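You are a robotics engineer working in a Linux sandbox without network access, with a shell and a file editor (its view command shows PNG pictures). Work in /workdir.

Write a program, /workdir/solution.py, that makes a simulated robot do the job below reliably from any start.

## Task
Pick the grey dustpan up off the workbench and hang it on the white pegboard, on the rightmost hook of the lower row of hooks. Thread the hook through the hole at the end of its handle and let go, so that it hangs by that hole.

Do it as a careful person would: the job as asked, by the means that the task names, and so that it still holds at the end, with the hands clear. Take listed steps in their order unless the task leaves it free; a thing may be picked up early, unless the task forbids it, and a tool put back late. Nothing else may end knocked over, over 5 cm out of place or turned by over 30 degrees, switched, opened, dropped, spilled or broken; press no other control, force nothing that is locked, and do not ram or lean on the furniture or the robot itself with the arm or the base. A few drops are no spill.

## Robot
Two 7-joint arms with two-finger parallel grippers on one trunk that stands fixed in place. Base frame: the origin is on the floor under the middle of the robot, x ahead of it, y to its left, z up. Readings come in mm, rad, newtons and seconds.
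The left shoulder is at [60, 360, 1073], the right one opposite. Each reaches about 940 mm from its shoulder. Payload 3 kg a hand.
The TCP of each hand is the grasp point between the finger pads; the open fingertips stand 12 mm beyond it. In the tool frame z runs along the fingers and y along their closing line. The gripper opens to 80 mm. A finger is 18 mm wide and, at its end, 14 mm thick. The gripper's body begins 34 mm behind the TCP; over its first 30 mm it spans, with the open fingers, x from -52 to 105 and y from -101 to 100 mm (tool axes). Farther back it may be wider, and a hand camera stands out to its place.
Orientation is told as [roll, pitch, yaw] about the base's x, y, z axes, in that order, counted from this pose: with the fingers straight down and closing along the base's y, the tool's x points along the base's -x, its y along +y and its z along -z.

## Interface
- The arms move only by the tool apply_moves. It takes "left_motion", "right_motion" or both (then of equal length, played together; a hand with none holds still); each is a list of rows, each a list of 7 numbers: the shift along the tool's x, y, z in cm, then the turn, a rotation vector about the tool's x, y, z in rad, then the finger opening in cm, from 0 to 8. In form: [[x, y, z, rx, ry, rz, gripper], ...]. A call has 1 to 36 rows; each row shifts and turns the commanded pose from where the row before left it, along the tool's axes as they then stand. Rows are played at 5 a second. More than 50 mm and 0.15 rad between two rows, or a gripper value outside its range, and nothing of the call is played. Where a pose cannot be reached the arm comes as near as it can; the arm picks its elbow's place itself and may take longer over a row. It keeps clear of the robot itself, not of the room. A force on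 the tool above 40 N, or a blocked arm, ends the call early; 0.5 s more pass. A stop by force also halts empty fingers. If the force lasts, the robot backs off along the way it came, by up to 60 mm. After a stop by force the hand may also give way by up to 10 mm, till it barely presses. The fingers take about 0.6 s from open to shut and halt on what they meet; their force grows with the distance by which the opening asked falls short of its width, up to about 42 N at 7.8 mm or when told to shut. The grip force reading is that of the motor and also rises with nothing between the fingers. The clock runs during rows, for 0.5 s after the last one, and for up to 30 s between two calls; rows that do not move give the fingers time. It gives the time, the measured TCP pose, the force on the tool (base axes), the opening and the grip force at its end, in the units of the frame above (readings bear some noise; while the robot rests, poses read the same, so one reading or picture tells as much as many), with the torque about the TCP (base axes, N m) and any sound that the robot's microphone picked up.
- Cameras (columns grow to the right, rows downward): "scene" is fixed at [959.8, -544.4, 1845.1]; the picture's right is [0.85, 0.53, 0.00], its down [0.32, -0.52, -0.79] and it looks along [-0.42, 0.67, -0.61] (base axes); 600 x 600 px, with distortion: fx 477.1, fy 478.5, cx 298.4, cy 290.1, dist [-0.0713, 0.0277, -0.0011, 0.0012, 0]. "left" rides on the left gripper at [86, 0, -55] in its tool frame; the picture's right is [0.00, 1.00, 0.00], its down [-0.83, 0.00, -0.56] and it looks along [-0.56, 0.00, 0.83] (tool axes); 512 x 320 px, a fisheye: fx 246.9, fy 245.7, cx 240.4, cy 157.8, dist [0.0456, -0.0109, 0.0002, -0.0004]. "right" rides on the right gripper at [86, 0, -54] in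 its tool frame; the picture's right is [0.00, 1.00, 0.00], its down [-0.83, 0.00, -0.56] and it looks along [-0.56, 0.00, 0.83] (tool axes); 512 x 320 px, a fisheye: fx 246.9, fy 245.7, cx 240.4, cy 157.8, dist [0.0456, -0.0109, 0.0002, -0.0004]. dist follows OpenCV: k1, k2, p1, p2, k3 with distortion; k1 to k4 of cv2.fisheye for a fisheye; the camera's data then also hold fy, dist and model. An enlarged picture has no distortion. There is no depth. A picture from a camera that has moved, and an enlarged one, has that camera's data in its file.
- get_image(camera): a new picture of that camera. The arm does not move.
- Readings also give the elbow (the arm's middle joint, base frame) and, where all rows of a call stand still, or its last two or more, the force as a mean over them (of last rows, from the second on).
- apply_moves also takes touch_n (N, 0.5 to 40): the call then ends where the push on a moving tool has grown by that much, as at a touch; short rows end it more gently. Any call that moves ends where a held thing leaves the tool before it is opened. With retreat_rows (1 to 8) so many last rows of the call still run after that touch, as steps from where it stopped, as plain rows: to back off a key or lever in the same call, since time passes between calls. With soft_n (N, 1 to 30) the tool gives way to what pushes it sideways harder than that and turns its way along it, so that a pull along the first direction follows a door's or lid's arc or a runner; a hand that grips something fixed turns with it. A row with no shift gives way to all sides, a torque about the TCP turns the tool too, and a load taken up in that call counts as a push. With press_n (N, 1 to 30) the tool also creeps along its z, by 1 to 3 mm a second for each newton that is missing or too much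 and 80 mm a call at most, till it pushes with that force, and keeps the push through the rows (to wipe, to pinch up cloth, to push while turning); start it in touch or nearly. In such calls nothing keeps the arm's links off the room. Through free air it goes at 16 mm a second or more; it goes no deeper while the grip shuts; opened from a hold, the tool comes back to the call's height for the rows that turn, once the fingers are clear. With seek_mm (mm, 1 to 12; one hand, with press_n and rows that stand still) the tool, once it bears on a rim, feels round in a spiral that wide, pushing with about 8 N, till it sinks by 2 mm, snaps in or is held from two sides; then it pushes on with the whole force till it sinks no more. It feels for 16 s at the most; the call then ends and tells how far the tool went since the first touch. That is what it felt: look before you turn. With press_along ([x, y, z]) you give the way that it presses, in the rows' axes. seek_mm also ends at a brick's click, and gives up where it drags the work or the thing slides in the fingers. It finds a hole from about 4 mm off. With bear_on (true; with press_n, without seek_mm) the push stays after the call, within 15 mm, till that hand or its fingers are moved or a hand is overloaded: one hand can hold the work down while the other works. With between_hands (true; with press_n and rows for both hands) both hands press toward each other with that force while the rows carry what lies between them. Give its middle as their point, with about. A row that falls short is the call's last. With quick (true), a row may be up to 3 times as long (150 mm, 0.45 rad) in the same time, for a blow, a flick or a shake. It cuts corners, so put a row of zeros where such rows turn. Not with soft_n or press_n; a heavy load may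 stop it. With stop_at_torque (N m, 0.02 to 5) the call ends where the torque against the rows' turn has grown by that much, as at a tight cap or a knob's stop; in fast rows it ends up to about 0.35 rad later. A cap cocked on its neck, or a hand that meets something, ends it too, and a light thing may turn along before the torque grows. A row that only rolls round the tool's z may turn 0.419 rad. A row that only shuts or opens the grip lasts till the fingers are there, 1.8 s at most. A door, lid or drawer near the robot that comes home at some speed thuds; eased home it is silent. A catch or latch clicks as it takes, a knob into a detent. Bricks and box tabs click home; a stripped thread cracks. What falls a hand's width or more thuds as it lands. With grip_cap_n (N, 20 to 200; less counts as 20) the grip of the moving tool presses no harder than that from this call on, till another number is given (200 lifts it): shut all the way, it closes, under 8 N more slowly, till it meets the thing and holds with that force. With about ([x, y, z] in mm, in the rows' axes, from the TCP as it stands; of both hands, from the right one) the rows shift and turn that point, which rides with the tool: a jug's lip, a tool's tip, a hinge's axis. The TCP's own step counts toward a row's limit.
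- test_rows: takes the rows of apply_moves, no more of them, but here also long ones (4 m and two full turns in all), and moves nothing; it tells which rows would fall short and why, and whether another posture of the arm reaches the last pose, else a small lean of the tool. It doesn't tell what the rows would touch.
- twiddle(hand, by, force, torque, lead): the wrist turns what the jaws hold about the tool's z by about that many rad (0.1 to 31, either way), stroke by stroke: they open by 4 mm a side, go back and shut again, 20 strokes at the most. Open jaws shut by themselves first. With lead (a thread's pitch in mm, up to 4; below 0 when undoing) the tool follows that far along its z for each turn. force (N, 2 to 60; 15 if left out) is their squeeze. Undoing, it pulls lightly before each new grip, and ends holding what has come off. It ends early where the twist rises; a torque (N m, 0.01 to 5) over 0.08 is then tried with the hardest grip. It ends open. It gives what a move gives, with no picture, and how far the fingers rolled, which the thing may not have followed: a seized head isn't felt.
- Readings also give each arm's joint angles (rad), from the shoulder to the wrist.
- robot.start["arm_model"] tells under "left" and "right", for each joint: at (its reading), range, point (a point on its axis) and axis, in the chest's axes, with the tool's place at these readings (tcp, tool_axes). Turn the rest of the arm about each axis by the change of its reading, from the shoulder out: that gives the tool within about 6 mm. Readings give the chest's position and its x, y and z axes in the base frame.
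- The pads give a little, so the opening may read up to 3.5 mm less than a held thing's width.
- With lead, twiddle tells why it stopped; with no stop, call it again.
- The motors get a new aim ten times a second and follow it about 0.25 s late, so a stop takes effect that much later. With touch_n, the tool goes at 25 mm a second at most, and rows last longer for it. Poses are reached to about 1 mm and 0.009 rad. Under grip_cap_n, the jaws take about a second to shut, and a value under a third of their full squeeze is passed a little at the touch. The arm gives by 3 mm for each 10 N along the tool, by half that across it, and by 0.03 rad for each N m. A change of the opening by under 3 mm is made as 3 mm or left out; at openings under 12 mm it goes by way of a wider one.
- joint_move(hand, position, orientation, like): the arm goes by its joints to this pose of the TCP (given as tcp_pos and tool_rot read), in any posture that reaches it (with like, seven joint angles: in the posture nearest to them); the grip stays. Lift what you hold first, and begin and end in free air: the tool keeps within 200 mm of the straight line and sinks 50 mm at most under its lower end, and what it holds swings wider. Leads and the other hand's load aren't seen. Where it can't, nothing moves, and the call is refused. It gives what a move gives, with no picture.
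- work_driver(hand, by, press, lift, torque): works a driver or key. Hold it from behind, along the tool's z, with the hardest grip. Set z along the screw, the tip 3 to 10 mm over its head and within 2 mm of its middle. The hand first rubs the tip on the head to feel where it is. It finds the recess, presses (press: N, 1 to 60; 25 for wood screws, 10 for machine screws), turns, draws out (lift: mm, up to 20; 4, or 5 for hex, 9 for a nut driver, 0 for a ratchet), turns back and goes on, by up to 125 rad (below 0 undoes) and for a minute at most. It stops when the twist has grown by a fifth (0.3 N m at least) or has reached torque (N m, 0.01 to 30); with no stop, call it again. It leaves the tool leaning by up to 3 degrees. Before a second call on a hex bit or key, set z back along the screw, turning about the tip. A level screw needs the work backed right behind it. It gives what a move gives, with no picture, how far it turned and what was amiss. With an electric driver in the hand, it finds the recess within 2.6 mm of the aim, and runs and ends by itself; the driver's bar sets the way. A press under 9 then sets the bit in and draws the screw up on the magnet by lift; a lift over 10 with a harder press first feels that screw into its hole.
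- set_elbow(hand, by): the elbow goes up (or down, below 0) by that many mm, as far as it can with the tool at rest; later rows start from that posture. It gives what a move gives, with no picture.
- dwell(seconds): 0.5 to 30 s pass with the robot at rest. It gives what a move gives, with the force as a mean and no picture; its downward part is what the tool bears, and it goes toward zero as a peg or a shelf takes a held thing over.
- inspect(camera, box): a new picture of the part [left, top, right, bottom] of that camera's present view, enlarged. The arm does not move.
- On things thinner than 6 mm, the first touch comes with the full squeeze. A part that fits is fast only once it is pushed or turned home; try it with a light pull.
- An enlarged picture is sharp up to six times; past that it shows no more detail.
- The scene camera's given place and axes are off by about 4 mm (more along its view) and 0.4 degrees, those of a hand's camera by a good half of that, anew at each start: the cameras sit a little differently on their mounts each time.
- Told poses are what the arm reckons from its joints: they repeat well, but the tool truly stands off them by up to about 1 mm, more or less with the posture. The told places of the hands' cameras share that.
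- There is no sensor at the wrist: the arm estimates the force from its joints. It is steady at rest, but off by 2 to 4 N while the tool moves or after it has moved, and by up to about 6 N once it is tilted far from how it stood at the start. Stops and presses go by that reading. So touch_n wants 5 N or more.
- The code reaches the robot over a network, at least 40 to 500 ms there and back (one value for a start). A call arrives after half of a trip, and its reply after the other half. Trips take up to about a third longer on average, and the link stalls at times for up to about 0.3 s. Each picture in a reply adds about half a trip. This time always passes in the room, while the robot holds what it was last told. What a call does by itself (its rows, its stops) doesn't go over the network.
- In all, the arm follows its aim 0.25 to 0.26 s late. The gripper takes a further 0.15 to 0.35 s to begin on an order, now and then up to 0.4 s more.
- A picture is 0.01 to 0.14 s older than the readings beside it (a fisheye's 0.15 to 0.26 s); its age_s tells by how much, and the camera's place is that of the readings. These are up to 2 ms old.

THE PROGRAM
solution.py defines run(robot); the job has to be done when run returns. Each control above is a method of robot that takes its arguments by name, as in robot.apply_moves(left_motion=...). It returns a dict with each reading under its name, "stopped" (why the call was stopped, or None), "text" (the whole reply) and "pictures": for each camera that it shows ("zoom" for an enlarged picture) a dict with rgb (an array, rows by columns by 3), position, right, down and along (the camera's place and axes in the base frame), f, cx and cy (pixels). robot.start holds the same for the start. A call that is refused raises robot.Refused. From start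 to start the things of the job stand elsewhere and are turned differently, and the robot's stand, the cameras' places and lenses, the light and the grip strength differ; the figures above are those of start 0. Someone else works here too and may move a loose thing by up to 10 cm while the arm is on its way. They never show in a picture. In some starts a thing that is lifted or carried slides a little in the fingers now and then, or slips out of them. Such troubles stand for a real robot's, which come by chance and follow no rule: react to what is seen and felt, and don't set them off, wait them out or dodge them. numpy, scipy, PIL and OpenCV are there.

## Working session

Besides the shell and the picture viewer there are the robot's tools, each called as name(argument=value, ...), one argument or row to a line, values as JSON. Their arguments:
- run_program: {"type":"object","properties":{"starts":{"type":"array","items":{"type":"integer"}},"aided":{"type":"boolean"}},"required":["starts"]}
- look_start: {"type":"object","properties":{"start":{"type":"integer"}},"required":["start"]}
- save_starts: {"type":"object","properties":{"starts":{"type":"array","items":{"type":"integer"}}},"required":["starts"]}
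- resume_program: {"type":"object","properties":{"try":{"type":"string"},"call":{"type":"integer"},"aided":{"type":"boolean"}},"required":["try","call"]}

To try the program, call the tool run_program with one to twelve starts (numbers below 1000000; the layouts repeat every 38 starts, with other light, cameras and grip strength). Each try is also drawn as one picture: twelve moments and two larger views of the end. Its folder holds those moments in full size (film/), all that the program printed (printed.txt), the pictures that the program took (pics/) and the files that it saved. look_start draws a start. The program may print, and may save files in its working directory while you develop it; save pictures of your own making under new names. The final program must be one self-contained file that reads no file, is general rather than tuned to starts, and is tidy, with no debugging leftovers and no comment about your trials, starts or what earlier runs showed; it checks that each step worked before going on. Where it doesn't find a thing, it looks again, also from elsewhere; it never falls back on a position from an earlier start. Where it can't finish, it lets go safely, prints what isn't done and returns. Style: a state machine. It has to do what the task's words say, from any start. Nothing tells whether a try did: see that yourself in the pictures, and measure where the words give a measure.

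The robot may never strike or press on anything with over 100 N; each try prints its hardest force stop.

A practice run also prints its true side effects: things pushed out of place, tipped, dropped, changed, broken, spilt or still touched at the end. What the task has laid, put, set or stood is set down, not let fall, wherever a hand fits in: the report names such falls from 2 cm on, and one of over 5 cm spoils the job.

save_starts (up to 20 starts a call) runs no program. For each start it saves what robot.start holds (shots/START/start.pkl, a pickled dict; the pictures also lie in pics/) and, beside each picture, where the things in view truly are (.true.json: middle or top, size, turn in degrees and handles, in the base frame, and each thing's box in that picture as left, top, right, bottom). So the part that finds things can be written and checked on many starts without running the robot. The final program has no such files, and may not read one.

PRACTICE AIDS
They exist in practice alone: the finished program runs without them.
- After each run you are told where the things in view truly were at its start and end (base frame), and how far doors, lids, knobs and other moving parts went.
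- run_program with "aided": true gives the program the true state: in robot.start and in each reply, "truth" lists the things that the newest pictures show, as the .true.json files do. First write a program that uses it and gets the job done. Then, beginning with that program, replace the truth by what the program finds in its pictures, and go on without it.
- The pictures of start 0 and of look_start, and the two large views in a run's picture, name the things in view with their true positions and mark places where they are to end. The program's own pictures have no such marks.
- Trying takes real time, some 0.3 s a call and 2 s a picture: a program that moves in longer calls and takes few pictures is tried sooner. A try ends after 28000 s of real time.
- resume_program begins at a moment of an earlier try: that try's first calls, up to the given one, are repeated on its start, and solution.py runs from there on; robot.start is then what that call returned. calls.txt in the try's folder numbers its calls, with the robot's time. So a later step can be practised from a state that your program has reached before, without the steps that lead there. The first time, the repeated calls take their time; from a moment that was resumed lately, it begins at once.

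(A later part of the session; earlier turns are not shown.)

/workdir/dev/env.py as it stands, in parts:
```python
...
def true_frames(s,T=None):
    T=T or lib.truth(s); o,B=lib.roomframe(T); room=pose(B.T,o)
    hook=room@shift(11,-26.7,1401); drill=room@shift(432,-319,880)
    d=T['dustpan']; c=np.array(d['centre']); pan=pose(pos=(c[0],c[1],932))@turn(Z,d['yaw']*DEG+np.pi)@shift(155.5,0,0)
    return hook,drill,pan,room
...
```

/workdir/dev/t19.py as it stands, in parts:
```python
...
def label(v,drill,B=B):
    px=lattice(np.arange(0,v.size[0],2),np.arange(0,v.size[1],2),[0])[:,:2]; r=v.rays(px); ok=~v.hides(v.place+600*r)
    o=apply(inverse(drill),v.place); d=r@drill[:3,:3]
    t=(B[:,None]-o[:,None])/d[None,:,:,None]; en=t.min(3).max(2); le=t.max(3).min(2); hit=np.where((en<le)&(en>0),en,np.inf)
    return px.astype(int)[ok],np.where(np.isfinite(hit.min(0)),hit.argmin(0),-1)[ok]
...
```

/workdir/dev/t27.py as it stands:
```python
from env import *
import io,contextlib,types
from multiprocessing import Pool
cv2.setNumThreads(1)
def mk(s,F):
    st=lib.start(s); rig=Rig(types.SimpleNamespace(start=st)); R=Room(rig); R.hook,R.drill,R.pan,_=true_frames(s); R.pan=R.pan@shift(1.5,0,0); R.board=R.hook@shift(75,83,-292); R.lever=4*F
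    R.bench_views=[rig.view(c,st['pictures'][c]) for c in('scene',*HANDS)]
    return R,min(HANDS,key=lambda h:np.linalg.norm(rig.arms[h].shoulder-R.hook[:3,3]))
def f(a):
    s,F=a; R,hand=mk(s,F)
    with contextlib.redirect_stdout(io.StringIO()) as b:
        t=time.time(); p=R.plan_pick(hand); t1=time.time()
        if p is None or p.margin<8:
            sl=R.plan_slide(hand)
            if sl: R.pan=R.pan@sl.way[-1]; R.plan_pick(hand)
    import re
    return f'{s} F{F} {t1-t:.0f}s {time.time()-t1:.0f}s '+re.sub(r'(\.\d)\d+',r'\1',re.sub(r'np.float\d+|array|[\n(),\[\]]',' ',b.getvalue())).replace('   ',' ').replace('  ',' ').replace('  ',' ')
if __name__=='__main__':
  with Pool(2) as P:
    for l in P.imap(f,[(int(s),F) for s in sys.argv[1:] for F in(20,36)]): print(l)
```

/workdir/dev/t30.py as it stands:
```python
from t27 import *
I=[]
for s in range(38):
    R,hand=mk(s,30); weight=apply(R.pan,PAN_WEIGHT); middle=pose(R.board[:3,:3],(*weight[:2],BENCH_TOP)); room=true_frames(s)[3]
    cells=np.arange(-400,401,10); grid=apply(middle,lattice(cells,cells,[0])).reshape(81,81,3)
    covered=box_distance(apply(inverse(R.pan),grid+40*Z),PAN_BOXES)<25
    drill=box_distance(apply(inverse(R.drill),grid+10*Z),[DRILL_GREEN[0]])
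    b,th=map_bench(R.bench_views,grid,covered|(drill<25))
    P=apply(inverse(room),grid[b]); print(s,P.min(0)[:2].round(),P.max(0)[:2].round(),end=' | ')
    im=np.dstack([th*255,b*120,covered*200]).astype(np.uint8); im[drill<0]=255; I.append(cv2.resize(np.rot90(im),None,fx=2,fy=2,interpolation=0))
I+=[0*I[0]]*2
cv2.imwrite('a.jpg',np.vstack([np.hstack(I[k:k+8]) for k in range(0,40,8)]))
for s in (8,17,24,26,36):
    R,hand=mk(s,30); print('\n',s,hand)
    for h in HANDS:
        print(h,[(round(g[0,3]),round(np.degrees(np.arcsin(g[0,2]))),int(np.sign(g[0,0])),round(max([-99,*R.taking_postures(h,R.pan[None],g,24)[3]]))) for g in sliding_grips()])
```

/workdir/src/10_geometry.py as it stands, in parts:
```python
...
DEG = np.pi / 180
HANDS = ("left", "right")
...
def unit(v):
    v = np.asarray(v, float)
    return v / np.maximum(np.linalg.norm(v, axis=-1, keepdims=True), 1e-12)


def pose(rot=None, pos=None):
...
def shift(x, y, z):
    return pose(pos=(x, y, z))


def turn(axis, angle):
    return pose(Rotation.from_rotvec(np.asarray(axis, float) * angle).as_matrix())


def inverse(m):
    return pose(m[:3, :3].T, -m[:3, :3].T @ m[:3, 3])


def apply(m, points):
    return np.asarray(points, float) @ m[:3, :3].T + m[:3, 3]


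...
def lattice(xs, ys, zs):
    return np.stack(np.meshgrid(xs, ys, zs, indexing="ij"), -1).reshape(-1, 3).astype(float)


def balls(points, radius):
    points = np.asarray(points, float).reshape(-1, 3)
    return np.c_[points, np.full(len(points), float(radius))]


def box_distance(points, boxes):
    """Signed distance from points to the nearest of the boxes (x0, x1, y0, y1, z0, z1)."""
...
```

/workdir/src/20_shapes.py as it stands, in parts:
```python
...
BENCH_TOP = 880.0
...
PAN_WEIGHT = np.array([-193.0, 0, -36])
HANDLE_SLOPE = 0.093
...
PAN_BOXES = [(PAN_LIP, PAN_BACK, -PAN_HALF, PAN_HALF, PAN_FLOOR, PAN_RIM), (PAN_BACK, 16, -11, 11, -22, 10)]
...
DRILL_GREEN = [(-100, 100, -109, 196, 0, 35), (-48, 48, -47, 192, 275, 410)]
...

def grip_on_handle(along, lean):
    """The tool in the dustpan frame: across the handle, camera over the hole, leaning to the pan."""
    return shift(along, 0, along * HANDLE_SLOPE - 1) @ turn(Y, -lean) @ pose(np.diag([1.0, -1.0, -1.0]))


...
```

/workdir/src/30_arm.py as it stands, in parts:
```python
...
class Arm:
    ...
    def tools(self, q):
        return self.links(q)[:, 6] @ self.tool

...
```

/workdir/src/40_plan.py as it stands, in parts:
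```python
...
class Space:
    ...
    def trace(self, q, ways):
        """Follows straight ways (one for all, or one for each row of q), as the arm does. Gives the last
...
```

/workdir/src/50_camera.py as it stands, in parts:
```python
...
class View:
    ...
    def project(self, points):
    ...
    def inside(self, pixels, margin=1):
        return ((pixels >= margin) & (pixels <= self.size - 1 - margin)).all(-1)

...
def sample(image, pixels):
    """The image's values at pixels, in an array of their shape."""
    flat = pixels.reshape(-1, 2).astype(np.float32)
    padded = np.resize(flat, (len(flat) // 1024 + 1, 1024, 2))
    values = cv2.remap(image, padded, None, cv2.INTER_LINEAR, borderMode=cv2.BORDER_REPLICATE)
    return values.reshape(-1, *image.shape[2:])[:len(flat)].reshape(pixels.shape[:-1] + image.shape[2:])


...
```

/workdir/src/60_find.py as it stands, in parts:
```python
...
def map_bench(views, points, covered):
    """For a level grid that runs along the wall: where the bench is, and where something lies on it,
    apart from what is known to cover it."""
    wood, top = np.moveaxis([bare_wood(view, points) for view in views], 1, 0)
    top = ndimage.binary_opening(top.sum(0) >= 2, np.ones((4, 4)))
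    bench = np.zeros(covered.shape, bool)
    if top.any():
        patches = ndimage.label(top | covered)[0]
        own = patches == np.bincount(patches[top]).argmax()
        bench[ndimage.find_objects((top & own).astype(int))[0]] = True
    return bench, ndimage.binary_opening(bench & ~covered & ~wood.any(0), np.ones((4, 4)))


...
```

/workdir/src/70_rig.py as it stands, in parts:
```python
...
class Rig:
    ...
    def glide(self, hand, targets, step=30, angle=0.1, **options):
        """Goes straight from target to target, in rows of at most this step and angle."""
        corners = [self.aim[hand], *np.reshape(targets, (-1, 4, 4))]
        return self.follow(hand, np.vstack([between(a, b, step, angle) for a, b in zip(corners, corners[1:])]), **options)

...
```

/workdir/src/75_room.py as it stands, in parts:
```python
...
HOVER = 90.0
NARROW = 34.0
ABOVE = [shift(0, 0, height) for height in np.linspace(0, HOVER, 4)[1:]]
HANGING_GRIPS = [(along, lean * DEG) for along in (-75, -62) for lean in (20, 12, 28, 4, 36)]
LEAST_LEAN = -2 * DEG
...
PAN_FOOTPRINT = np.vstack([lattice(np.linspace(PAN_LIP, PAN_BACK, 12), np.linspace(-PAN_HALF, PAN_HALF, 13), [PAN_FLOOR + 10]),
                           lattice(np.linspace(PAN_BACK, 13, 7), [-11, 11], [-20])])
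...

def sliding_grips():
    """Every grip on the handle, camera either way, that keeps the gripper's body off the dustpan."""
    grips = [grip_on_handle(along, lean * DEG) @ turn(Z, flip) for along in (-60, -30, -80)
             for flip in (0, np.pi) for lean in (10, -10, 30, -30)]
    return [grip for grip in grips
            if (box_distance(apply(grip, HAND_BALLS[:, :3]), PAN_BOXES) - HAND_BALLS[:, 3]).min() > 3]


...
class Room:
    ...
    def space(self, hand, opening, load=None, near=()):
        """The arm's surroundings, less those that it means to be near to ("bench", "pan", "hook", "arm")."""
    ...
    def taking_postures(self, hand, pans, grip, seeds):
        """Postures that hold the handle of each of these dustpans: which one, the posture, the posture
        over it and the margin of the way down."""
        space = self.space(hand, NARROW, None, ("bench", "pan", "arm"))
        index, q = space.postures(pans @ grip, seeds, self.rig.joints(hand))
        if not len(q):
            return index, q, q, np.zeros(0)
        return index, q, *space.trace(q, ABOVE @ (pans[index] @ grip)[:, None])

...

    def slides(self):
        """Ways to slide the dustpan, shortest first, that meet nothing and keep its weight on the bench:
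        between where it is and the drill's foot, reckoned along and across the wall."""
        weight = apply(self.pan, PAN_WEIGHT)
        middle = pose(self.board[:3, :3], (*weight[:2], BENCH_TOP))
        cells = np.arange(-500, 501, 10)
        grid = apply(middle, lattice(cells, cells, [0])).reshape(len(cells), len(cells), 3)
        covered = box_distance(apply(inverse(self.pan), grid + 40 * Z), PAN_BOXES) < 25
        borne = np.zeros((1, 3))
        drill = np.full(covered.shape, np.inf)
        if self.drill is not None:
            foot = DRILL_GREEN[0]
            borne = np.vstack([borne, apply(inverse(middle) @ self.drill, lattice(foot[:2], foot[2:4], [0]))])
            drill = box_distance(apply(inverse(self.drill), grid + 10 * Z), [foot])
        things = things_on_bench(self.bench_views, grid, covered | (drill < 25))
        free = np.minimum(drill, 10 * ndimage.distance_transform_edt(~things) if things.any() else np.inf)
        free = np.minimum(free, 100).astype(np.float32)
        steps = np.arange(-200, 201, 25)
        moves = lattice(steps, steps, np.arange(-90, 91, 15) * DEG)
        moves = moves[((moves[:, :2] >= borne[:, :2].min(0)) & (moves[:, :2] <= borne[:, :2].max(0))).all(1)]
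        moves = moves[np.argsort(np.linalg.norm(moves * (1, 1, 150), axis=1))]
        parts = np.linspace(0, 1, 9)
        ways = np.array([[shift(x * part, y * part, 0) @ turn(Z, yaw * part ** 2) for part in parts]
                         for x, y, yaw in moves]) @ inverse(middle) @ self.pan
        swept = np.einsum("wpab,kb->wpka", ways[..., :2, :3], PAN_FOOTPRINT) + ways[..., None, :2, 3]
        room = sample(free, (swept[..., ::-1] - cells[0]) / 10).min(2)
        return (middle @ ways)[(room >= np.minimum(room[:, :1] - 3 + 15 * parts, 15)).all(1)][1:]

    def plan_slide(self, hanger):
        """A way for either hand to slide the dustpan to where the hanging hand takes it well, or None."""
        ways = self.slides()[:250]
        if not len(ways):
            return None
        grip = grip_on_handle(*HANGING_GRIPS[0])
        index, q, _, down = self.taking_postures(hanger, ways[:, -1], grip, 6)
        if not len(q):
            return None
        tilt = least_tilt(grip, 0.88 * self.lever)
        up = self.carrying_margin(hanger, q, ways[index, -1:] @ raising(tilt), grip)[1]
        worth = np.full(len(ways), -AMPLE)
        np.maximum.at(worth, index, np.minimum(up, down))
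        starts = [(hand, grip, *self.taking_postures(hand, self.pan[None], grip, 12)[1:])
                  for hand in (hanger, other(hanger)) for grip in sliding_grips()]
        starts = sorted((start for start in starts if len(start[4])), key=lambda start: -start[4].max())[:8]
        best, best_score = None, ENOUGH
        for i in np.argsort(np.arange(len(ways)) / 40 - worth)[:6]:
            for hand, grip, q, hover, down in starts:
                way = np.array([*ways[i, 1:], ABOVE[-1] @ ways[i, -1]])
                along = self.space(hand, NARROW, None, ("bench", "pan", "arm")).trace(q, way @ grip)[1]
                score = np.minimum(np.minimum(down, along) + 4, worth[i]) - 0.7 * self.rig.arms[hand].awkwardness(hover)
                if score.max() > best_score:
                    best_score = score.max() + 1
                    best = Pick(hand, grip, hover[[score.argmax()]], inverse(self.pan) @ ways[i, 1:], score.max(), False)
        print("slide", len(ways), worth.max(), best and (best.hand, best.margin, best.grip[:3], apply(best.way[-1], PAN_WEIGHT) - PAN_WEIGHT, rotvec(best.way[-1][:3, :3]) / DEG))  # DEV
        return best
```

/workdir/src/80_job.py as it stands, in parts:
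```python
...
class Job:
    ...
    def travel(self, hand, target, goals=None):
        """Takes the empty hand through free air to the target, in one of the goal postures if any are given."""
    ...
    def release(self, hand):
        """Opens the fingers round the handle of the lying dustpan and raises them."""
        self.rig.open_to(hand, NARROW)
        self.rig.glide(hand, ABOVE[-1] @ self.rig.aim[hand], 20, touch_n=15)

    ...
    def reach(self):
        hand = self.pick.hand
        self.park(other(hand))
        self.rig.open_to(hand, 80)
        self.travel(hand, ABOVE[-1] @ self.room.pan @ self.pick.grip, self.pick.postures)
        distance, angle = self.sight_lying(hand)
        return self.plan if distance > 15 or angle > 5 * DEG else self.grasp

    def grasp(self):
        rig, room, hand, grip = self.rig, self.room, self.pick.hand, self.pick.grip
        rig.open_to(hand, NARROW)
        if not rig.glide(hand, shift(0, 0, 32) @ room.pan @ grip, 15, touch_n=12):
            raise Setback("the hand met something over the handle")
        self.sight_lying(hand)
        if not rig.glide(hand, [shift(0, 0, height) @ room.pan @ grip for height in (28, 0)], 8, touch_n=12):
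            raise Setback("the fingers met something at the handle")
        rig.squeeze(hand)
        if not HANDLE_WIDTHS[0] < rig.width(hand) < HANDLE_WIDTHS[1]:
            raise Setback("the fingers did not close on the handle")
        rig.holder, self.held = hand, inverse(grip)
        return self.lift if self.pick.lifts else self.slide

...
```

View /workdir/dev/a.jpg

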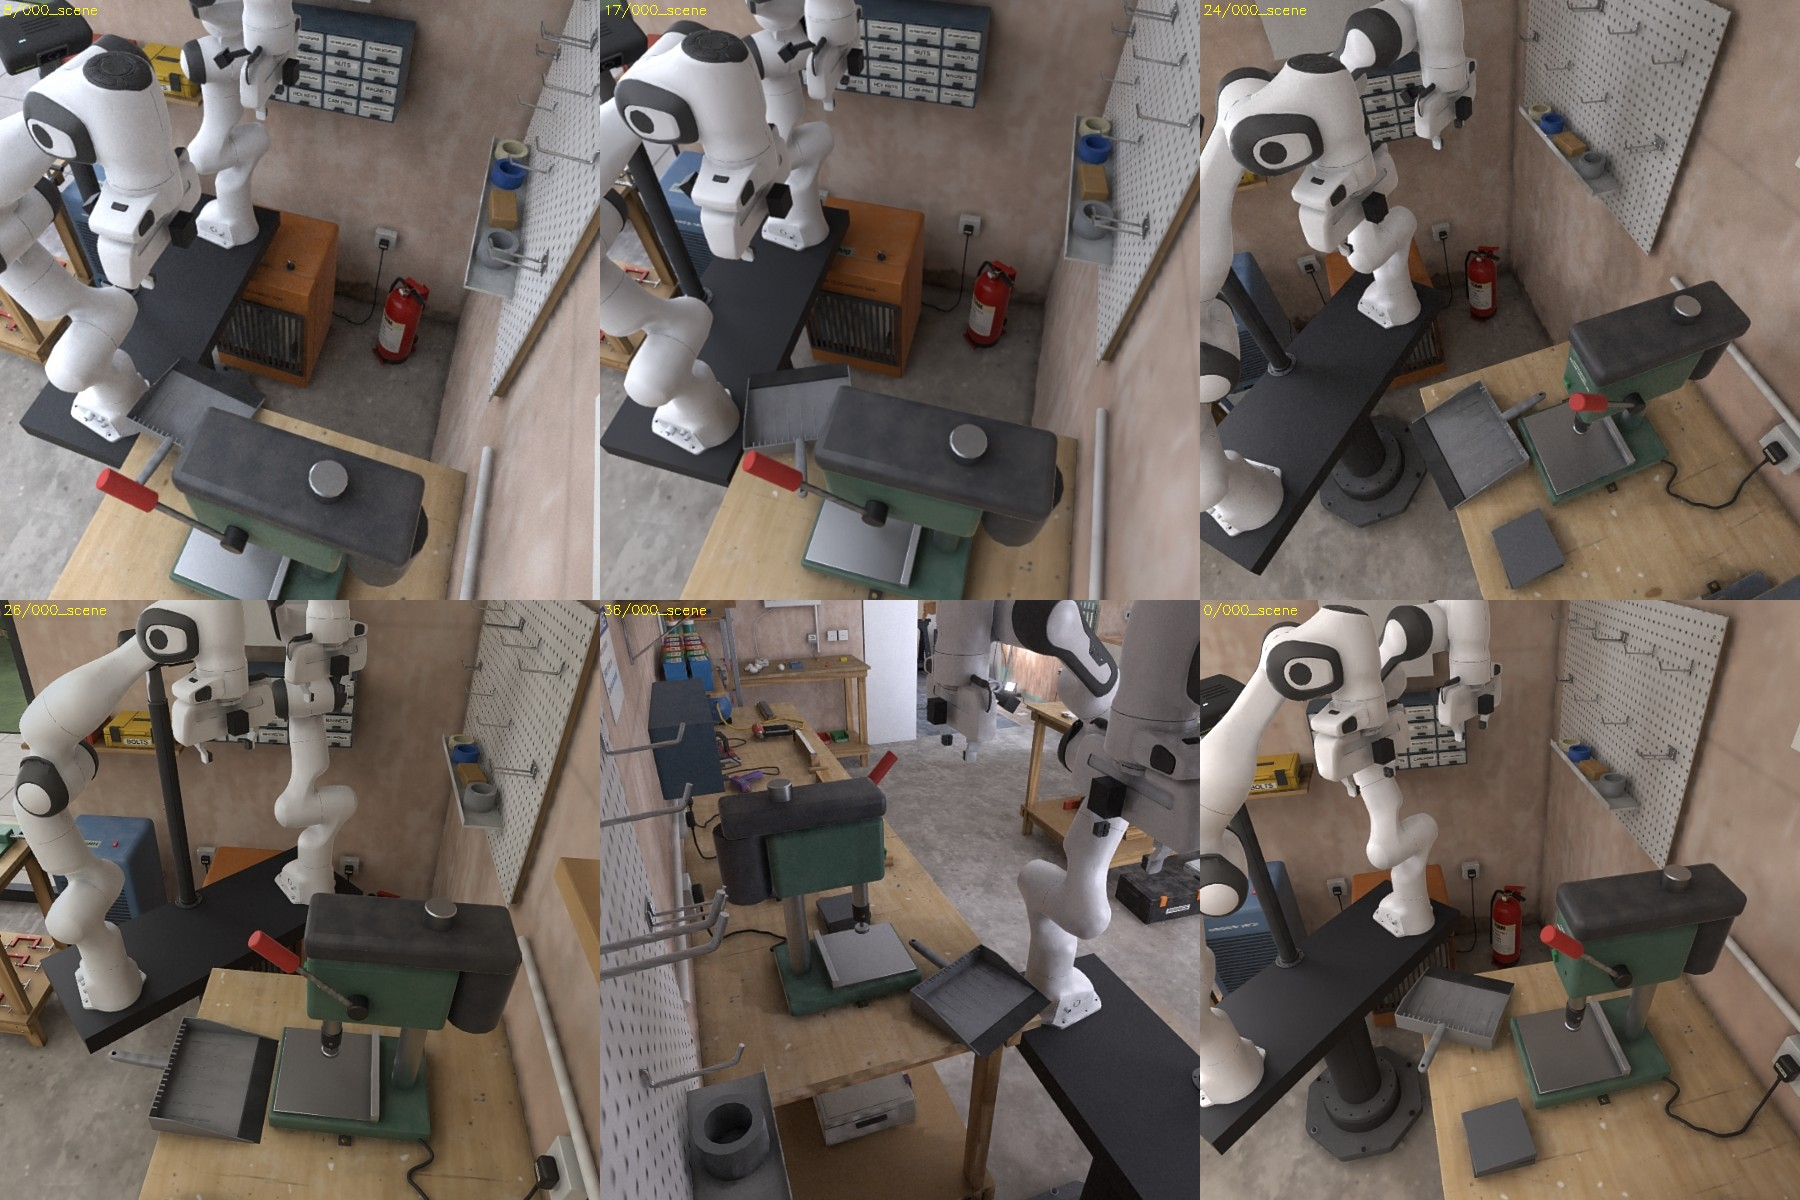

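```bash
cd /workdir && python3 - <<'EOF'
import re
p='src/20_shapes.py'; s=open(p).read()
s=s.replace('''def grip_on_handle(along, lean):
    """The tool in the dustpan frame: across the handle, camera over the hole, leaning to the pan."""
    return shift(along, 0, along * HANDLE_SLOPE - 1) @ turn(Y, -lean) @ pose(np.diag([1.0, -1.0, -1.0]))
''','''def grip_on_handle(along, lean, roll=0.0):
    """The tool in the dustpan frame: across the handle, camera over the hole, leaning to the pan."""
    return shift(along, 0, along * HANDLE_SLOPE - 1) @ turn(X, roll) @ turn(Y, -lean) @ pose(np.diag([1.0, -1.0, -1.0]))
''')
open(p,'w').write(s)
p='src/75_room.py'; s=open(p).read()
s=s.replace('''ABOVE = [shift(0, 0, height) for height in np.linspace(0, HOVER, 4)[1:]]
''','')
s=s.replace('''def sliding_grips():
    """Every grip on the handle, camera either way, that keeps the gripper's body off the dustpan."""
    grips = [grip_on_handle(along, lean * DEG) @ turn(Z, flip) for along in (-60, -30, -80)
             for flip in (0, np.pi) for lean in (10, -10, 30, -30)]
''','''def above(tools, heights=(HOVER / 3, 2 * HOVER / 3, HOVER)):
    """Tool poses drawn up from the handle by these heights, as steeply as the fingers' faces allow."""
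    closing = tools[..., None, :3, 1]
    raised = np.repeat(tools[..., None, :, :], len(heights), -3)
    raised[..., :3, 3] += unit(Z - closing * closing[..., 2:]) * np.array(heights)[:, None]
    return raised


def sliding_grips():
    """Every grip on the handle, camera either way, that keeps the gripper's body off the dustpan."""
    grips = [grip_on_handle(along, lean * DEG, roll * DEG) @ turn(Z, flip) for along in (-60, -30)
             for flip in (0, np.pi) for lean in (10, -10, 30, -30) for roll in (0, 25, -25)]
''')
s=s.replace('space.trace(q, ABOVE @ (pans[index] @ grip)[:, None])','space.trace(q, above(pans[index] @ grip))')
a=s.index('    def slides(self):'); b=s.index('        parts = np.linspace(0, 1, 9)')
s=s[:a]+'''    def slides(self):
        """Ways to slide the dustpan, shortest first, that meet nothing and leave its weight well on the bench,
        or else no nearer to an edge than it is."""
        middle = pose(self.board[:3, :3], (*apply(self.pan, PAN_WEIGHT)[:2], BENCH_TOP))
        cells = np.arange(-500, 501, 10)
        grid = apply(middle, lattice(cells, cells, [0])).reshape(len(cells), len(cells), 3)
        covered = box_distance(apply(inverse(self.pan), grid + 40 * Z), PAN_BOXES) < 25
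        drill = np.full(covered.shape, np.inf)
        if self.drill is not None:
            drill = box_distance(apply(inverse(self.drill), grid + 10 * Z), DRILL_GREEN[:1])
        bench, things = map_bench(self.bench_views, grid, covered | (drill < 25))
        free = np.minimum(drill, 10 * ndimage.distance_transform_edt(~things) if things.any() else np.inf)
        free = np.minimum(free, 100).astype(np.float32)
        borne = np.vstack([(0, 0), cells[np.argwhere(ndimage.binary_erosion(bench, iterations=7) | (drill < 0))]])
        steps = np.arange(-200, 201, 25)
        moves = lattice(steps, steps, np.arange(-90, 91, 15) * DEG)
        moves = moves[((moves[:, :2] >= borne.min(0)) & (moves[:, :2] <= borne.max(0))).all(1)]
        moves = moves[np.argsort(np.linalg.norm(moves * (1, 1, 150), axis=1))]
'''+s[b:]
s=s.replace('''                way = np.array([*ways[i, 1:], ABOVE[-1] @ ways[i, -1]])
                along = self.space(hand, NARROW, None, ("bench", "pan", "arm")).trace(q, way @ grip)[1]
''','''                way = [*ways[i, 1:] @ grip, *above(ways[i, -1] @ grip)]
                along = self.space(hand, NARROW, None, ("bench", "pan", "arm")).trace(q, way)[1]
''')
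open(p,'w').write(s)
p='src/80_job.py'; s=open(p).read()
s=s.replace('self.rig.glide(hand, ABOVE[-1] @ self.rig.aim[hand], 20, touch_n=15)','self.rig.glide(hand, above(self.rig.aim[hand]), 20, touch_n=15)')
s=s.replace('self.travel(hand, ABOVE[-1] @ self.room.pan @ self.pick.grip, self.pick.postures)','self.travel(hand, above(self.room.pan @ self.pick.grip)[-1], self.pick.postures)')
s=s.replace('rig.glide(hand, shift(0, 0, 32) @ room.pan @ grip, 15, touch_n=12)','rig.glide(hand, above(room.pan @ grip, [32]), 15, touch_n=12)')
s=s.replace('rig.glide(hand, [shift(0, 0, height) @ room.pan @ grip for height in (28, 0)], 8, touch_n=12)','rig.glide(hand, above(room.pan @ grip, [28, 0]), 8, touch_n=12)')
open(p,'w').write(s)
EOF
grep -n ABOVE src/* dev/x*.py; cd dev; cat > t31.py <<'EOF'
from t27 import *
for s in map(int,sys.argv[1:]):
    R,hand=mk(s,30); room=true_frames(s)[3]; print('\n',s,hand,'weight',apply(inverse(room)@R.pan,PAN_WEIGHT),'hole',apply(inverse(room),R.pan[:3,3]))
    for h in HANDS:
        L=[(round(max([-99,*R.taking_postures(h,R.pan[None],g,24)[3]])),round(g[0,3]),round(np.degrees(np.arcsin(g[0,2]))),int(np.sign(g[0,0])),round(np.degrees(np.arcsin(g[2,1])))) for g in sliding_grips()]
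        print(h,sorted(L)[::-1][:8])
    print(len(R.slides()))
EOF
OMP_NUM_THREADS=1 python3 t31.py 8 17 24 26 36; OMP_NUM_THREADS=1 python3 t27.py 8 17 24 26 36
```

```text
 8 right weight [ 215.27 -539.61  896.  ] hole [ 406.83 -563.13  932.  ]
left [(-99, -30, 10, 1, 25), (-99, -30, 10, 1, 0), (-99, -30, 10, 1, -25), (-99, -30, 10, -1, 25), (-99, -30, 10, -1, 0), (-99, -30, 10, -1, -25), (-99, -30, -10, 1, 25), (-99, -30, -10, 1, 0)]
right [(25, -30, -30, -1, 0), (24, -30, -30, 1, 0), (19, -30, -30, 1, 25), (18, -60, -30, 1, 0), (12, -30, -10, -1, 0), (12, -60, 10, 1, 25), (12, -60, 10, -1, -25), (11, -30, -30, 1, -25)]
16

 17 right weight [ 234.86 -544.07  896.  ] hole [ 412.52 -468.66  932.  ]
left [(-99, -30, 10, 1, 25), (-99, -30, 10, 1, 0), (-99, -30, 10, 1, -25), (-99, -30, 10, -1, 25), (-99, -30, 10, -1, 0), (-99, -30, 10, -1, -25), (-99, -30, -10, 1, 25), (-99, -30, -10, 1, 0)]
right [(21, -30, -10, -1, 25), (19, -30, -10, 1, -25), (18, -30, 10, 1, 0), (18, -30, 10, -1, 0), (18, -30, -10, -1, 0), (18, -60, 10, -1, 0), (17, -60, 10, 1, 0), (14, -60, -10, 1, 0)]
3

 24 left weight [ 324.54 -541.14  896.  ] hole [ 294.34 -350.51  932.  ]
left [(8, -30, -10, 1, 25), (8, -30, -10, -1, -25), (8, -30, -30, 1, 25), (7, -30, 10, 1, 25), (7, -30, 10, -1, -25), (1, -60, -10, 1, 25), (1, -60, -10, -1, -25), (0, -60, 10, 1, 25)]
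right [(8, -30, -10, 1, 25), (8, -30, -10, -1, -25), (7, -30, 10, 1, 25), (7, -30, 10, -1, -25), (1, -60, -10, 1, 25), (1, -60, -10, -1, -25), (0, -60, 10, 1, 25), (0, -60, 10, -1, -25)]
20

 26 left weight [ 454.59 -573.53  896.  ] hole [ 451.22 -766.5   932.  ]
left [(25, -30, 10, 1, -25), (25, -30, 10, -1, 25), (25, -60, 10, 1, -25), (25, -60, 10, -1, 25), (-99, -30, 10, 1, 25), (-99, -30, 10, 1, 0), (-99, -30, 10, -1, 0), (-99, -30, 10, -1, -25)]
right [(25, -30, 10, 1, 25), (25, -30, 10, 1, 0), (25, -30, 10, -1, 0), (25, -30, 10, -1, -25), (25, -30, -10, 1, 25), (25, -30, -10, 1, 0), (25, -30, -10, -1, -25), (25, -30, -30, 1, 25)]
0

 36 right weight [ 245.11 -522.64  896.  ] hole [ 421.43 -444.14  932.  ]
left [(-99, -30, 10, 1, 25), (-99, -30, 10, 1, 0), (-99, -30, 10, 1, -25), (-99, -30, 10, -1, 25), (-99, -30, 10, -1, 0), (-99, -30, 10, -1, -25), (-99, -30, -10, 1, 25), (-99, -30, -10, 1, 0)]
right [(7, -30, -10, -1, 25), (7, -60, 10, -1, 0), (6, -60, 10, 1, 0), (4, -60, -10, -1, 0), (1, -60, -10, -1, 25), (0, -30, -10, 1, -25), (-1, -60, -10, 1, 0), (-6, -30, 10, 1, 0)]
12
8 F20 0s 2s slide 16 7.4 None 
8 F36 0s 2s slide 16 9.0 None 
17 F20 2s 0s pick -2.9 8.2 -75.0 4.0 4.0 46.9 0.8 -1.0 -0.1 2.7 -0.9 1.7 -1.1 0.6 0.0 -0.3 1.4 -0.3 0.7 -2.8 
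17 F36 2s 0s pick 2.3 15.5 -75.0 4.0 4.0 3.7 0.7 -1.1 -0.9 2.8 -1. 1.3 -1.4 0.5 0.3 -0.2 0.9 -0.0 1.3 -3.0 
24 F20 1s 5s slide 20 25.0 'left' 11.5 0.8 0. -0.5 -30.  -0.2 -0.9 -0.3 0.  -0.4 0.4 -0.7 -3.7 -20.7 28.6 0. 0. 0. -0. pick 29.4 25.0 -75.0 19.9 19.9 46.9 1.2 0.2 -0.3 1.7 -0.9 1.6 -1.0 0.9 -0.4 -0.7 1.9 -1.4 1.1 -1.6 
24 F36 1s 5s slide 20 25.0 'left' 11.5 0.8 0. -0.5 -30.  -0.2 -0.9 -0.3 0.  -0.4 0.4 -0.7 -3.7 -20.7 28.6 0. 0. 0. -0. pick 30.1 25.0 -75.0 19.9 19.9 13.7 0.7 0.1 -0.1 1.9 -0.6 1.1 -1.2 0.5 -0.2 -0.4 1.6 -0.8 1.2 -1.9 
26 F20 0s 1s 
26 F36 0s 0s 
36 F20 2s 0s pick -12.0 2.8 -75.0 4.0 4.0 46.9 0.9 -0.9 -0.0 2.7 -0.8 1.8 -1.0 0.8 -0. -0.4 1.5 -0.5 0.7 -2.6 
36 F36 2s 0s pick -12.1 5.7 -75.0 4.0 4.0 3.7 0.7 -1.2 -0.9 2.9 -0.9 1.4 -1.4 0.7 0.1 -0.3 1.1 -0.1 1.3 -2.9 
```

```bash
cd /workdir/dev; cat > t32.py <<'EOF'
from t27 import *
I=[]
for s in map(int,sys.argv[1:]):
    R,hand=mk(s,30); weight=apply(R.pan,PAN_WEIGHT); middle=pose(R.board[:3,:3],(*weight[:2],BENCH_TOP)); room=true_frames(s)[3]
    cells=np.arange(-500,501,10); grid=apply(middle,lattice(cells,cells,[0])).reshape(101,101,3)
    covered=box_distance(apply(inverse(R.pan),grid+40*Z),PAN_BOXES)<25
    drill=box_distance(apply(inverse(R.drill),grid+10*Z),[DRILL_GREEN[0]])
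    b,th=map_bench(R.bench_views,grid,covered|(drill<25))
    im=np.dstack([th*255,b*120,covered*200]).astype(np.uint8); im[drill<0]=255
    im=cv2.resize(np.rot90(im),None,fx=4,fy=4,interpolation=0)
    def px(P):
        L=apply(inverse(middle),P); return np.c_[(L[:,0]+505)*.4,(505-L[:,1])*.4].astype(int)
    for p in px(apply(R.pan,PAN_FOOTPRINT)): cv2.circle(im,tuple(map(int,p)),1,(0,0,0),-1)
    for h in HANDS: cv2.circle(im,tuple(map(int,px(R.rig.arms[h].shoulder[None])[0])),25,(0,255,255),2 if h==hand else 1)
    c2=np.arange(-500,501,2.5); g2=apply(middle,lattice(c2,c2,[0])).reshape(401,401,3)
    row=[im]
    for v in R.bench_views:
        p=v.project(g2); row.append(cv2.resize(np.rot90(sample(v.rgb,p)*v.inside(p)[...,None])[...,::-1].astype(np.uint8),(404,404)))
    I.append(np.hstack(row))
cv2.imwrite('a.jpg',np.vstack(I))
EOF
OMP_NUM_THREADS=1 python3 t32.py 8 17 26 36
```

```text
(no output)
```

View /workdir/dev/a.jpg

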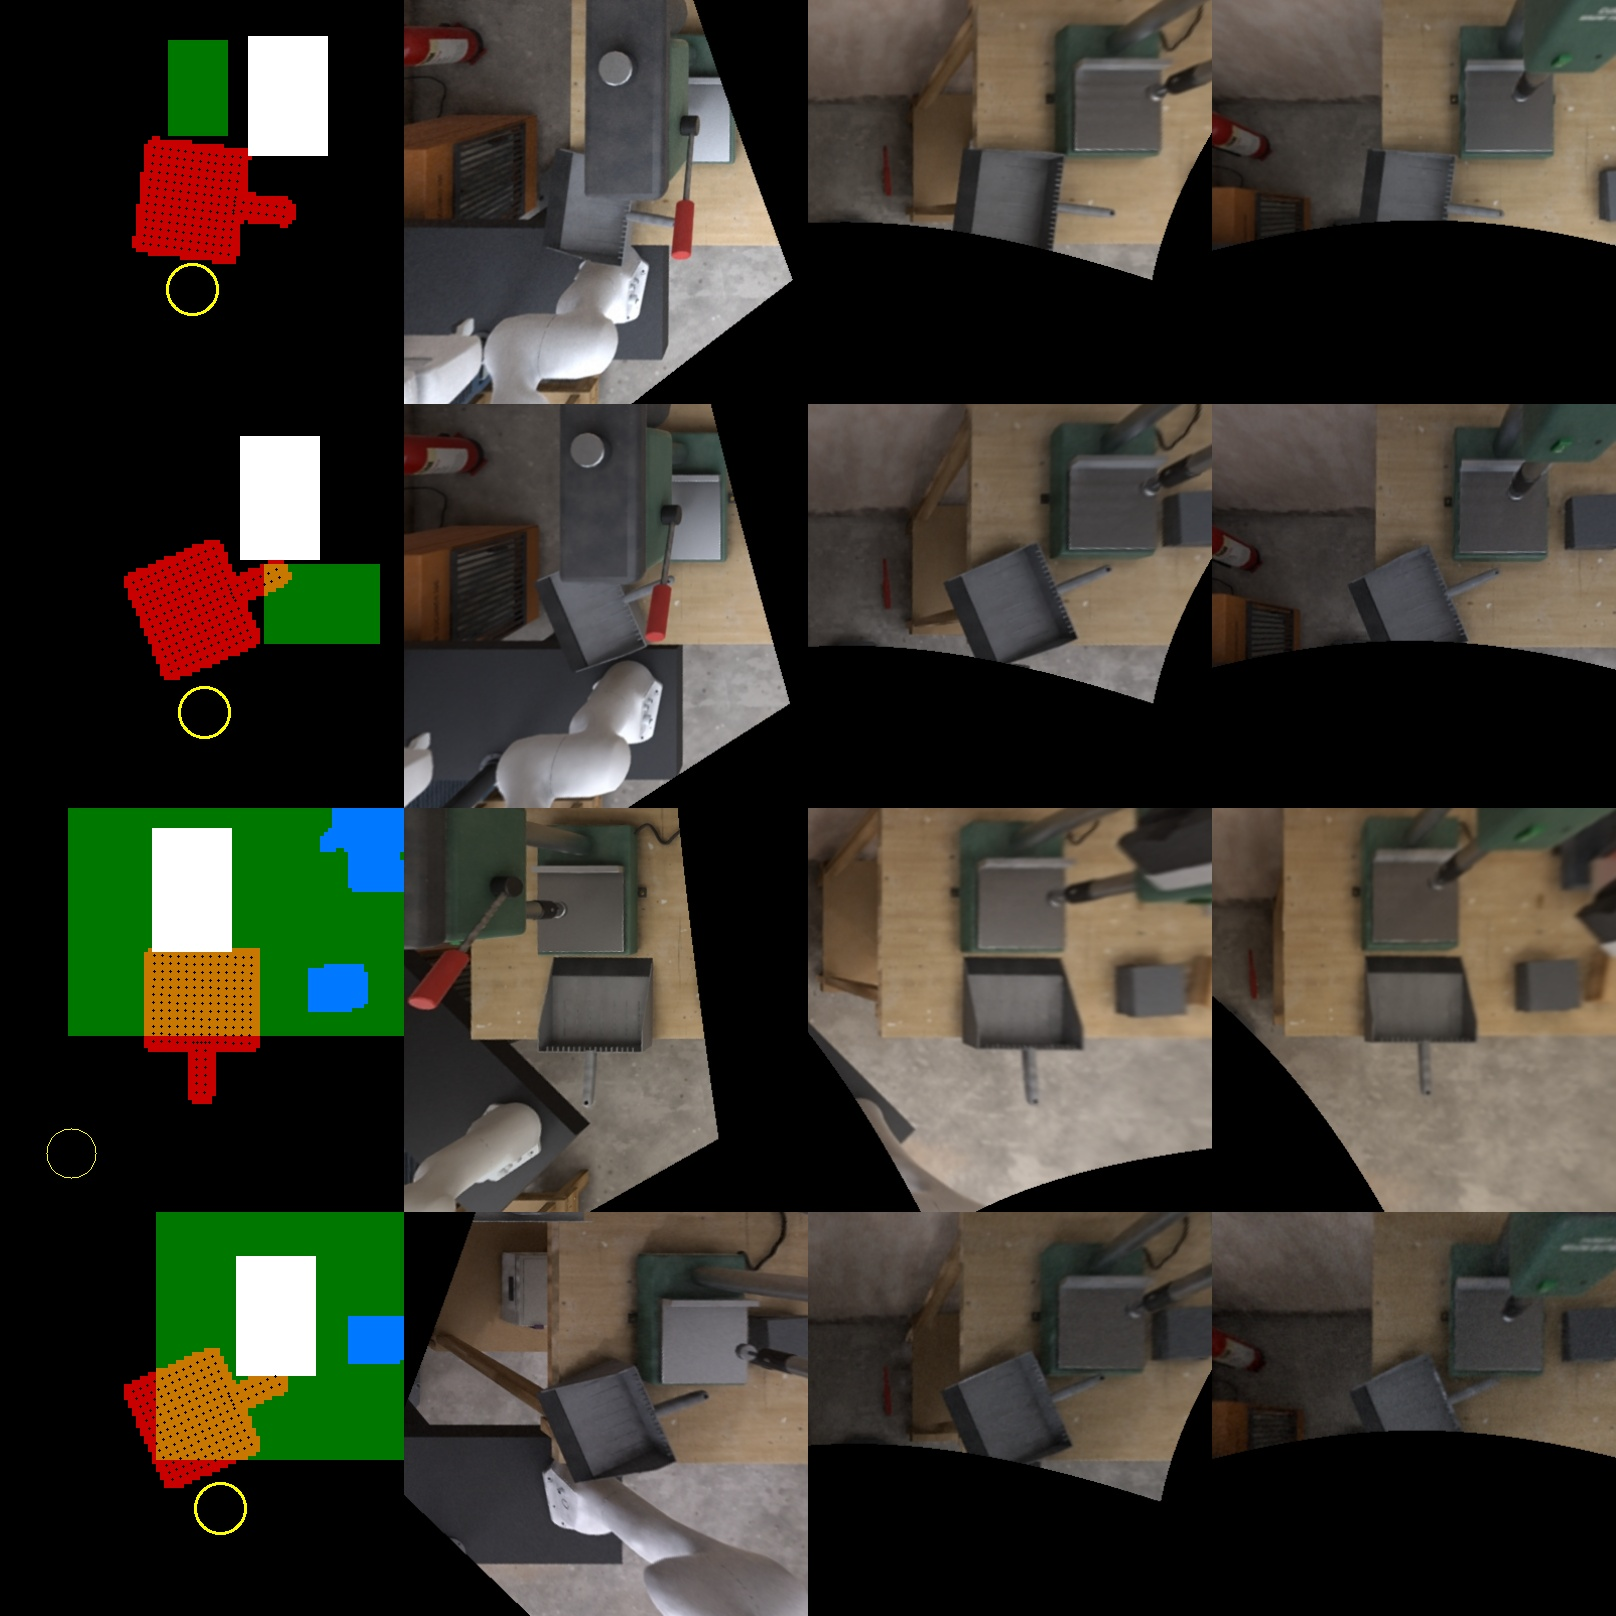

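```bash
cd /workdir && python3 - <<'EOF'
p='src/60_find.py'; s=open(p).read()
s=s.replace("patches = ndimage.label(top | covered)[0]","patches = ndimage.label(top | ndimage.binary_dilation(covered, iterations=6))[0]")
open(p,'w').write(s)
p='src/75_room.py'; s=open(p).read()
s=s.replace('''        free = np.minimum(free, 100).astype(np.float32)
''','''        for arm in self.rig.arms.values():
            free = np.minimum(free, np.linalg.norm((grid - arm.shoulder)[..., :2], axis=-1) - arm.balls[0, 3])
''')
s=s.replace("iterations=7) | (drill < 0)","iterations=6) | (drill < 0)")
s=s.replace('''        steps = np.arange(-200, 201, 25)
        moves = lattice(steps, steps, np.arange(-90, 91, 15) * DEG)
''','''        moves = lattice(np.arange(-270, 271, 30), np.arange(-195, 196, 15), np.arange(-90, 91, 10) * DEG)
''')
s=s.replace('''        room = sample(free, (swept[..., ::-1] - cells[0]) / 10).min(2)
        return (middle @ ways)[(room >= np.minimum(room[:, :1] - 3 + 15 * parts, 15)).all(1)][1:]
''','''        room = sample(free.astype(np.float32), (swept[..., ::-1] - cells[0]) / 10).min(2)
        return (middle @ ways)[(room >= np.minimum(room[:, :1] - 2, 15)).all(1)][1:]
''')
s=s.replace('''        ways = self.slides()[:250]
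''','''        ways = self.slides()
        ways = ways[::len(ways) // 400 + 1]
''')
s=s.replace("np.argsort(np.arange(len(ways)) / 40 - worth)","np.argsort(np.linspace(0, 8, len(ways)) - worth)")
open(p,'w').write(s)
EOF
cd dev;  OMP_NUM_THREADS=1 python3 t30.py | head -1;  OMP_NUM_THREADS=1 python3 t27.py 8 17 24 26 36
```

```text
0 [ 131. -643.] [ 651. -153.] | 1 [ 126. -647.] [ 686. -167.] | 2 [ 135. -637.] [ 635. -157.] | 3 [ 126. -638.] [626. -78.] | 4 [ 139. -655.] [ 809. -205.] | 5 [ 124. -640.] [ 734. -200.] | 6 [ 131. -642.] [ 631. -142.] | 7 [ 138. -635.] [ 648. -145.] | 8 [ 135. -570.] [ 615. -140.] | 9 [ 127. -667.] [ 717. -197.] | 10 [ 132. -633.] [ 652. -133.] | 11 [ 133. -649.] [ 713. -159.] | 12 [ 135. -625.] [595. -15.] | 13 [ 140. -642.] [ 630. -142.] | 14 [ 141. -629.] [ 661. -149.] | 15 [ 135. -636.] [ 625. -126.] | 16 [ 134. -623.] [ 624. -133.] | 17 [ 155. -634.] [ 635. -144.] | 18 [ 143. -638.] [ 613. -168.] | 19 [ 140. -644.] [ 740. -204.] | 20 [ 134. -638.] [ 664. -138.] | 21 [ 145. -632.] [ 625. -202.] | 22 [ 126. -632.] [ 696. -152.] | 23 [ 128. -639.] [ 738. -179.] | 24 [ 125. -641.] [ 725. -141.] | 25 [ 131. -641.] [ 611. -161.] | 26 [ 125. -634.] [ 855. -174.] | 27 [ 142. -626.] [ 522. -136.] | 28 [ 130. -628.] [ 620. -118.] | 29 [ 134. -637.] [ 734. -187.] | 30 [ 135. -646.] [575. -56.] | 31 [ 135. -641.] [ 665. -141.] | 32 [ 138. -638.] [ 658. -138.] | 33 [ 124. -653.] [ 624. -153.] | 34 [ 131. -628.] [ 691. -188.] | 35 [ 139. -641.] [ 759. -201.] | 36 [ 135. -633.] [ 645. -123.] | 37 [ 138. -631.] [538.   9.] | 
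8 F20 0s 5s slide 18 11.3 'right' 9.4 -0.9 -0. -0.1 -30.  -0. 1. 0. 0.  0.1 0. -0.9 -3.7 -9.1 74.4 -0. 0. 0. 0. pick 5.9 14.5 -75.0 12.0 12.0 46.9 1.1 -0.6 -0.4 2.5 -0.9 2.0 -0.7 1.6 -0.4 -1.1 1.7 -1.1 0.7 -2.4 
8 F36 0s 6s slide 18 11.3 'right' 9.4 -0.9 -0. -0.1 -30.  -0. 1. 0. 0.  0.1 0. -0.9 -3.7 -9.1 74.4 -0. 0. 0. 0. pick 5.1 14.5 -75.0 12.0 12.0 13.7 0.8 -1.1 -0.8 2.7 -1.0 1.7 -0.8 1.7 -0.2 -1.1 1.4 -0.5 1.1 -2.8 
17 F20 2s 0s pick -2.9 8.2 -75.0 4.0 4.0 46.9 0.8 -1.0 -0.1 2.7 -0.9 1.7 -1.1 0.6 0.0 -0.3 1.4 -0.3 0.7 -2.8 
17 F36 4s 0s pick 2.3 15.5 -75.0 4.0 4.0 3.7 0.7 -1.1 -0.9 2.8 -1. 1.3 -1.4 0.5 0.3 -0.2 0.9 -0.0 1.3 -3.0 
24 F20 1s 6s slide 66 25.0 'left' 11.5 0.8 0. -0.5 -30.  -0.2 -0.9 -0.3 0.  -0.4 0.4 -0.7 -3.7 -24.9 34.3 0. 0. 0. -0. pick 29.4 25.0 -75.0 19.9 19.9 46.9 1.2 0.2 -0.2 1.7 -0.9 1.6 -1.0 0.9 -0.4 -0.7 1.9 -1.4 1.1 -1.6 
24 F36 1s 9s slide 66 25.0 'left' 11.5 0.8 0. -0.5 -30.  -0.2 -0.9 -0.3 0.  -0.4 0.4 -0.7 -3.7 -24.9 34.3 0. 0. 0. -0. pick 30.1 25.0 -75.0 19.9 19.9 13.7 0.7 0.1 -0.1 2. -0.6 1.1 -1.1 0.5 -0.2 -0.4 1.6 -0.8 1.2 -1.9 
26 F20 0s 6s slide 34 25.0 'left' 25.0 -0.9 -0. 0.1 -60.  0.0 0.9 0.4 0.  -0.1 0.4 -0.8 -6.5  3.1 -179.9 0. 0. 0. 0. pick 22.1 23.5 -75.0 19.9 19.9 46.9 0.2 0.4 0.6 1.6 0.9 1.3 1.2 0.0 -0.4 0.3 1.9 -1.0 1.2 -1.5 
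26 F36 0s 6s slide 34 25.0 'left' 25.0 -0.9 -0. 0.1 -60.  0.0 0.9 0.4 0.  -0.1 0.4 -0.8 -6.5 1.5 -89.9 0. 0. 0. 0. pick 23.3 25.0 -75.0 19.9 19.9 13.7 0.9 0.7 0.1 1.1 0.5 1.2 1.5 0.7 -0.3 -0.1 1.6 -0.8 1.6 -1.6 
36 F20 2s 5s pick -12.0 2.8 -75.0 4.0 4.0 46.9 0.9 -0.9 -0.0 2.7 -0.8 1.8 -1.0 0.8 -0. -0.4 1.5 -0.5 0.7 -2.6 slide 70 2.8 None 
36 F36 2s 3s pick -12.1 5.7 -75.0 4.0 4.0 3.7 0.7 -1.2 -0.9 2.9 -0.9 1.4 -1.4 0.7 0.1 -0.3 1.1 -0.1 1.3 -2.9 slide 70 2.8 None 
```

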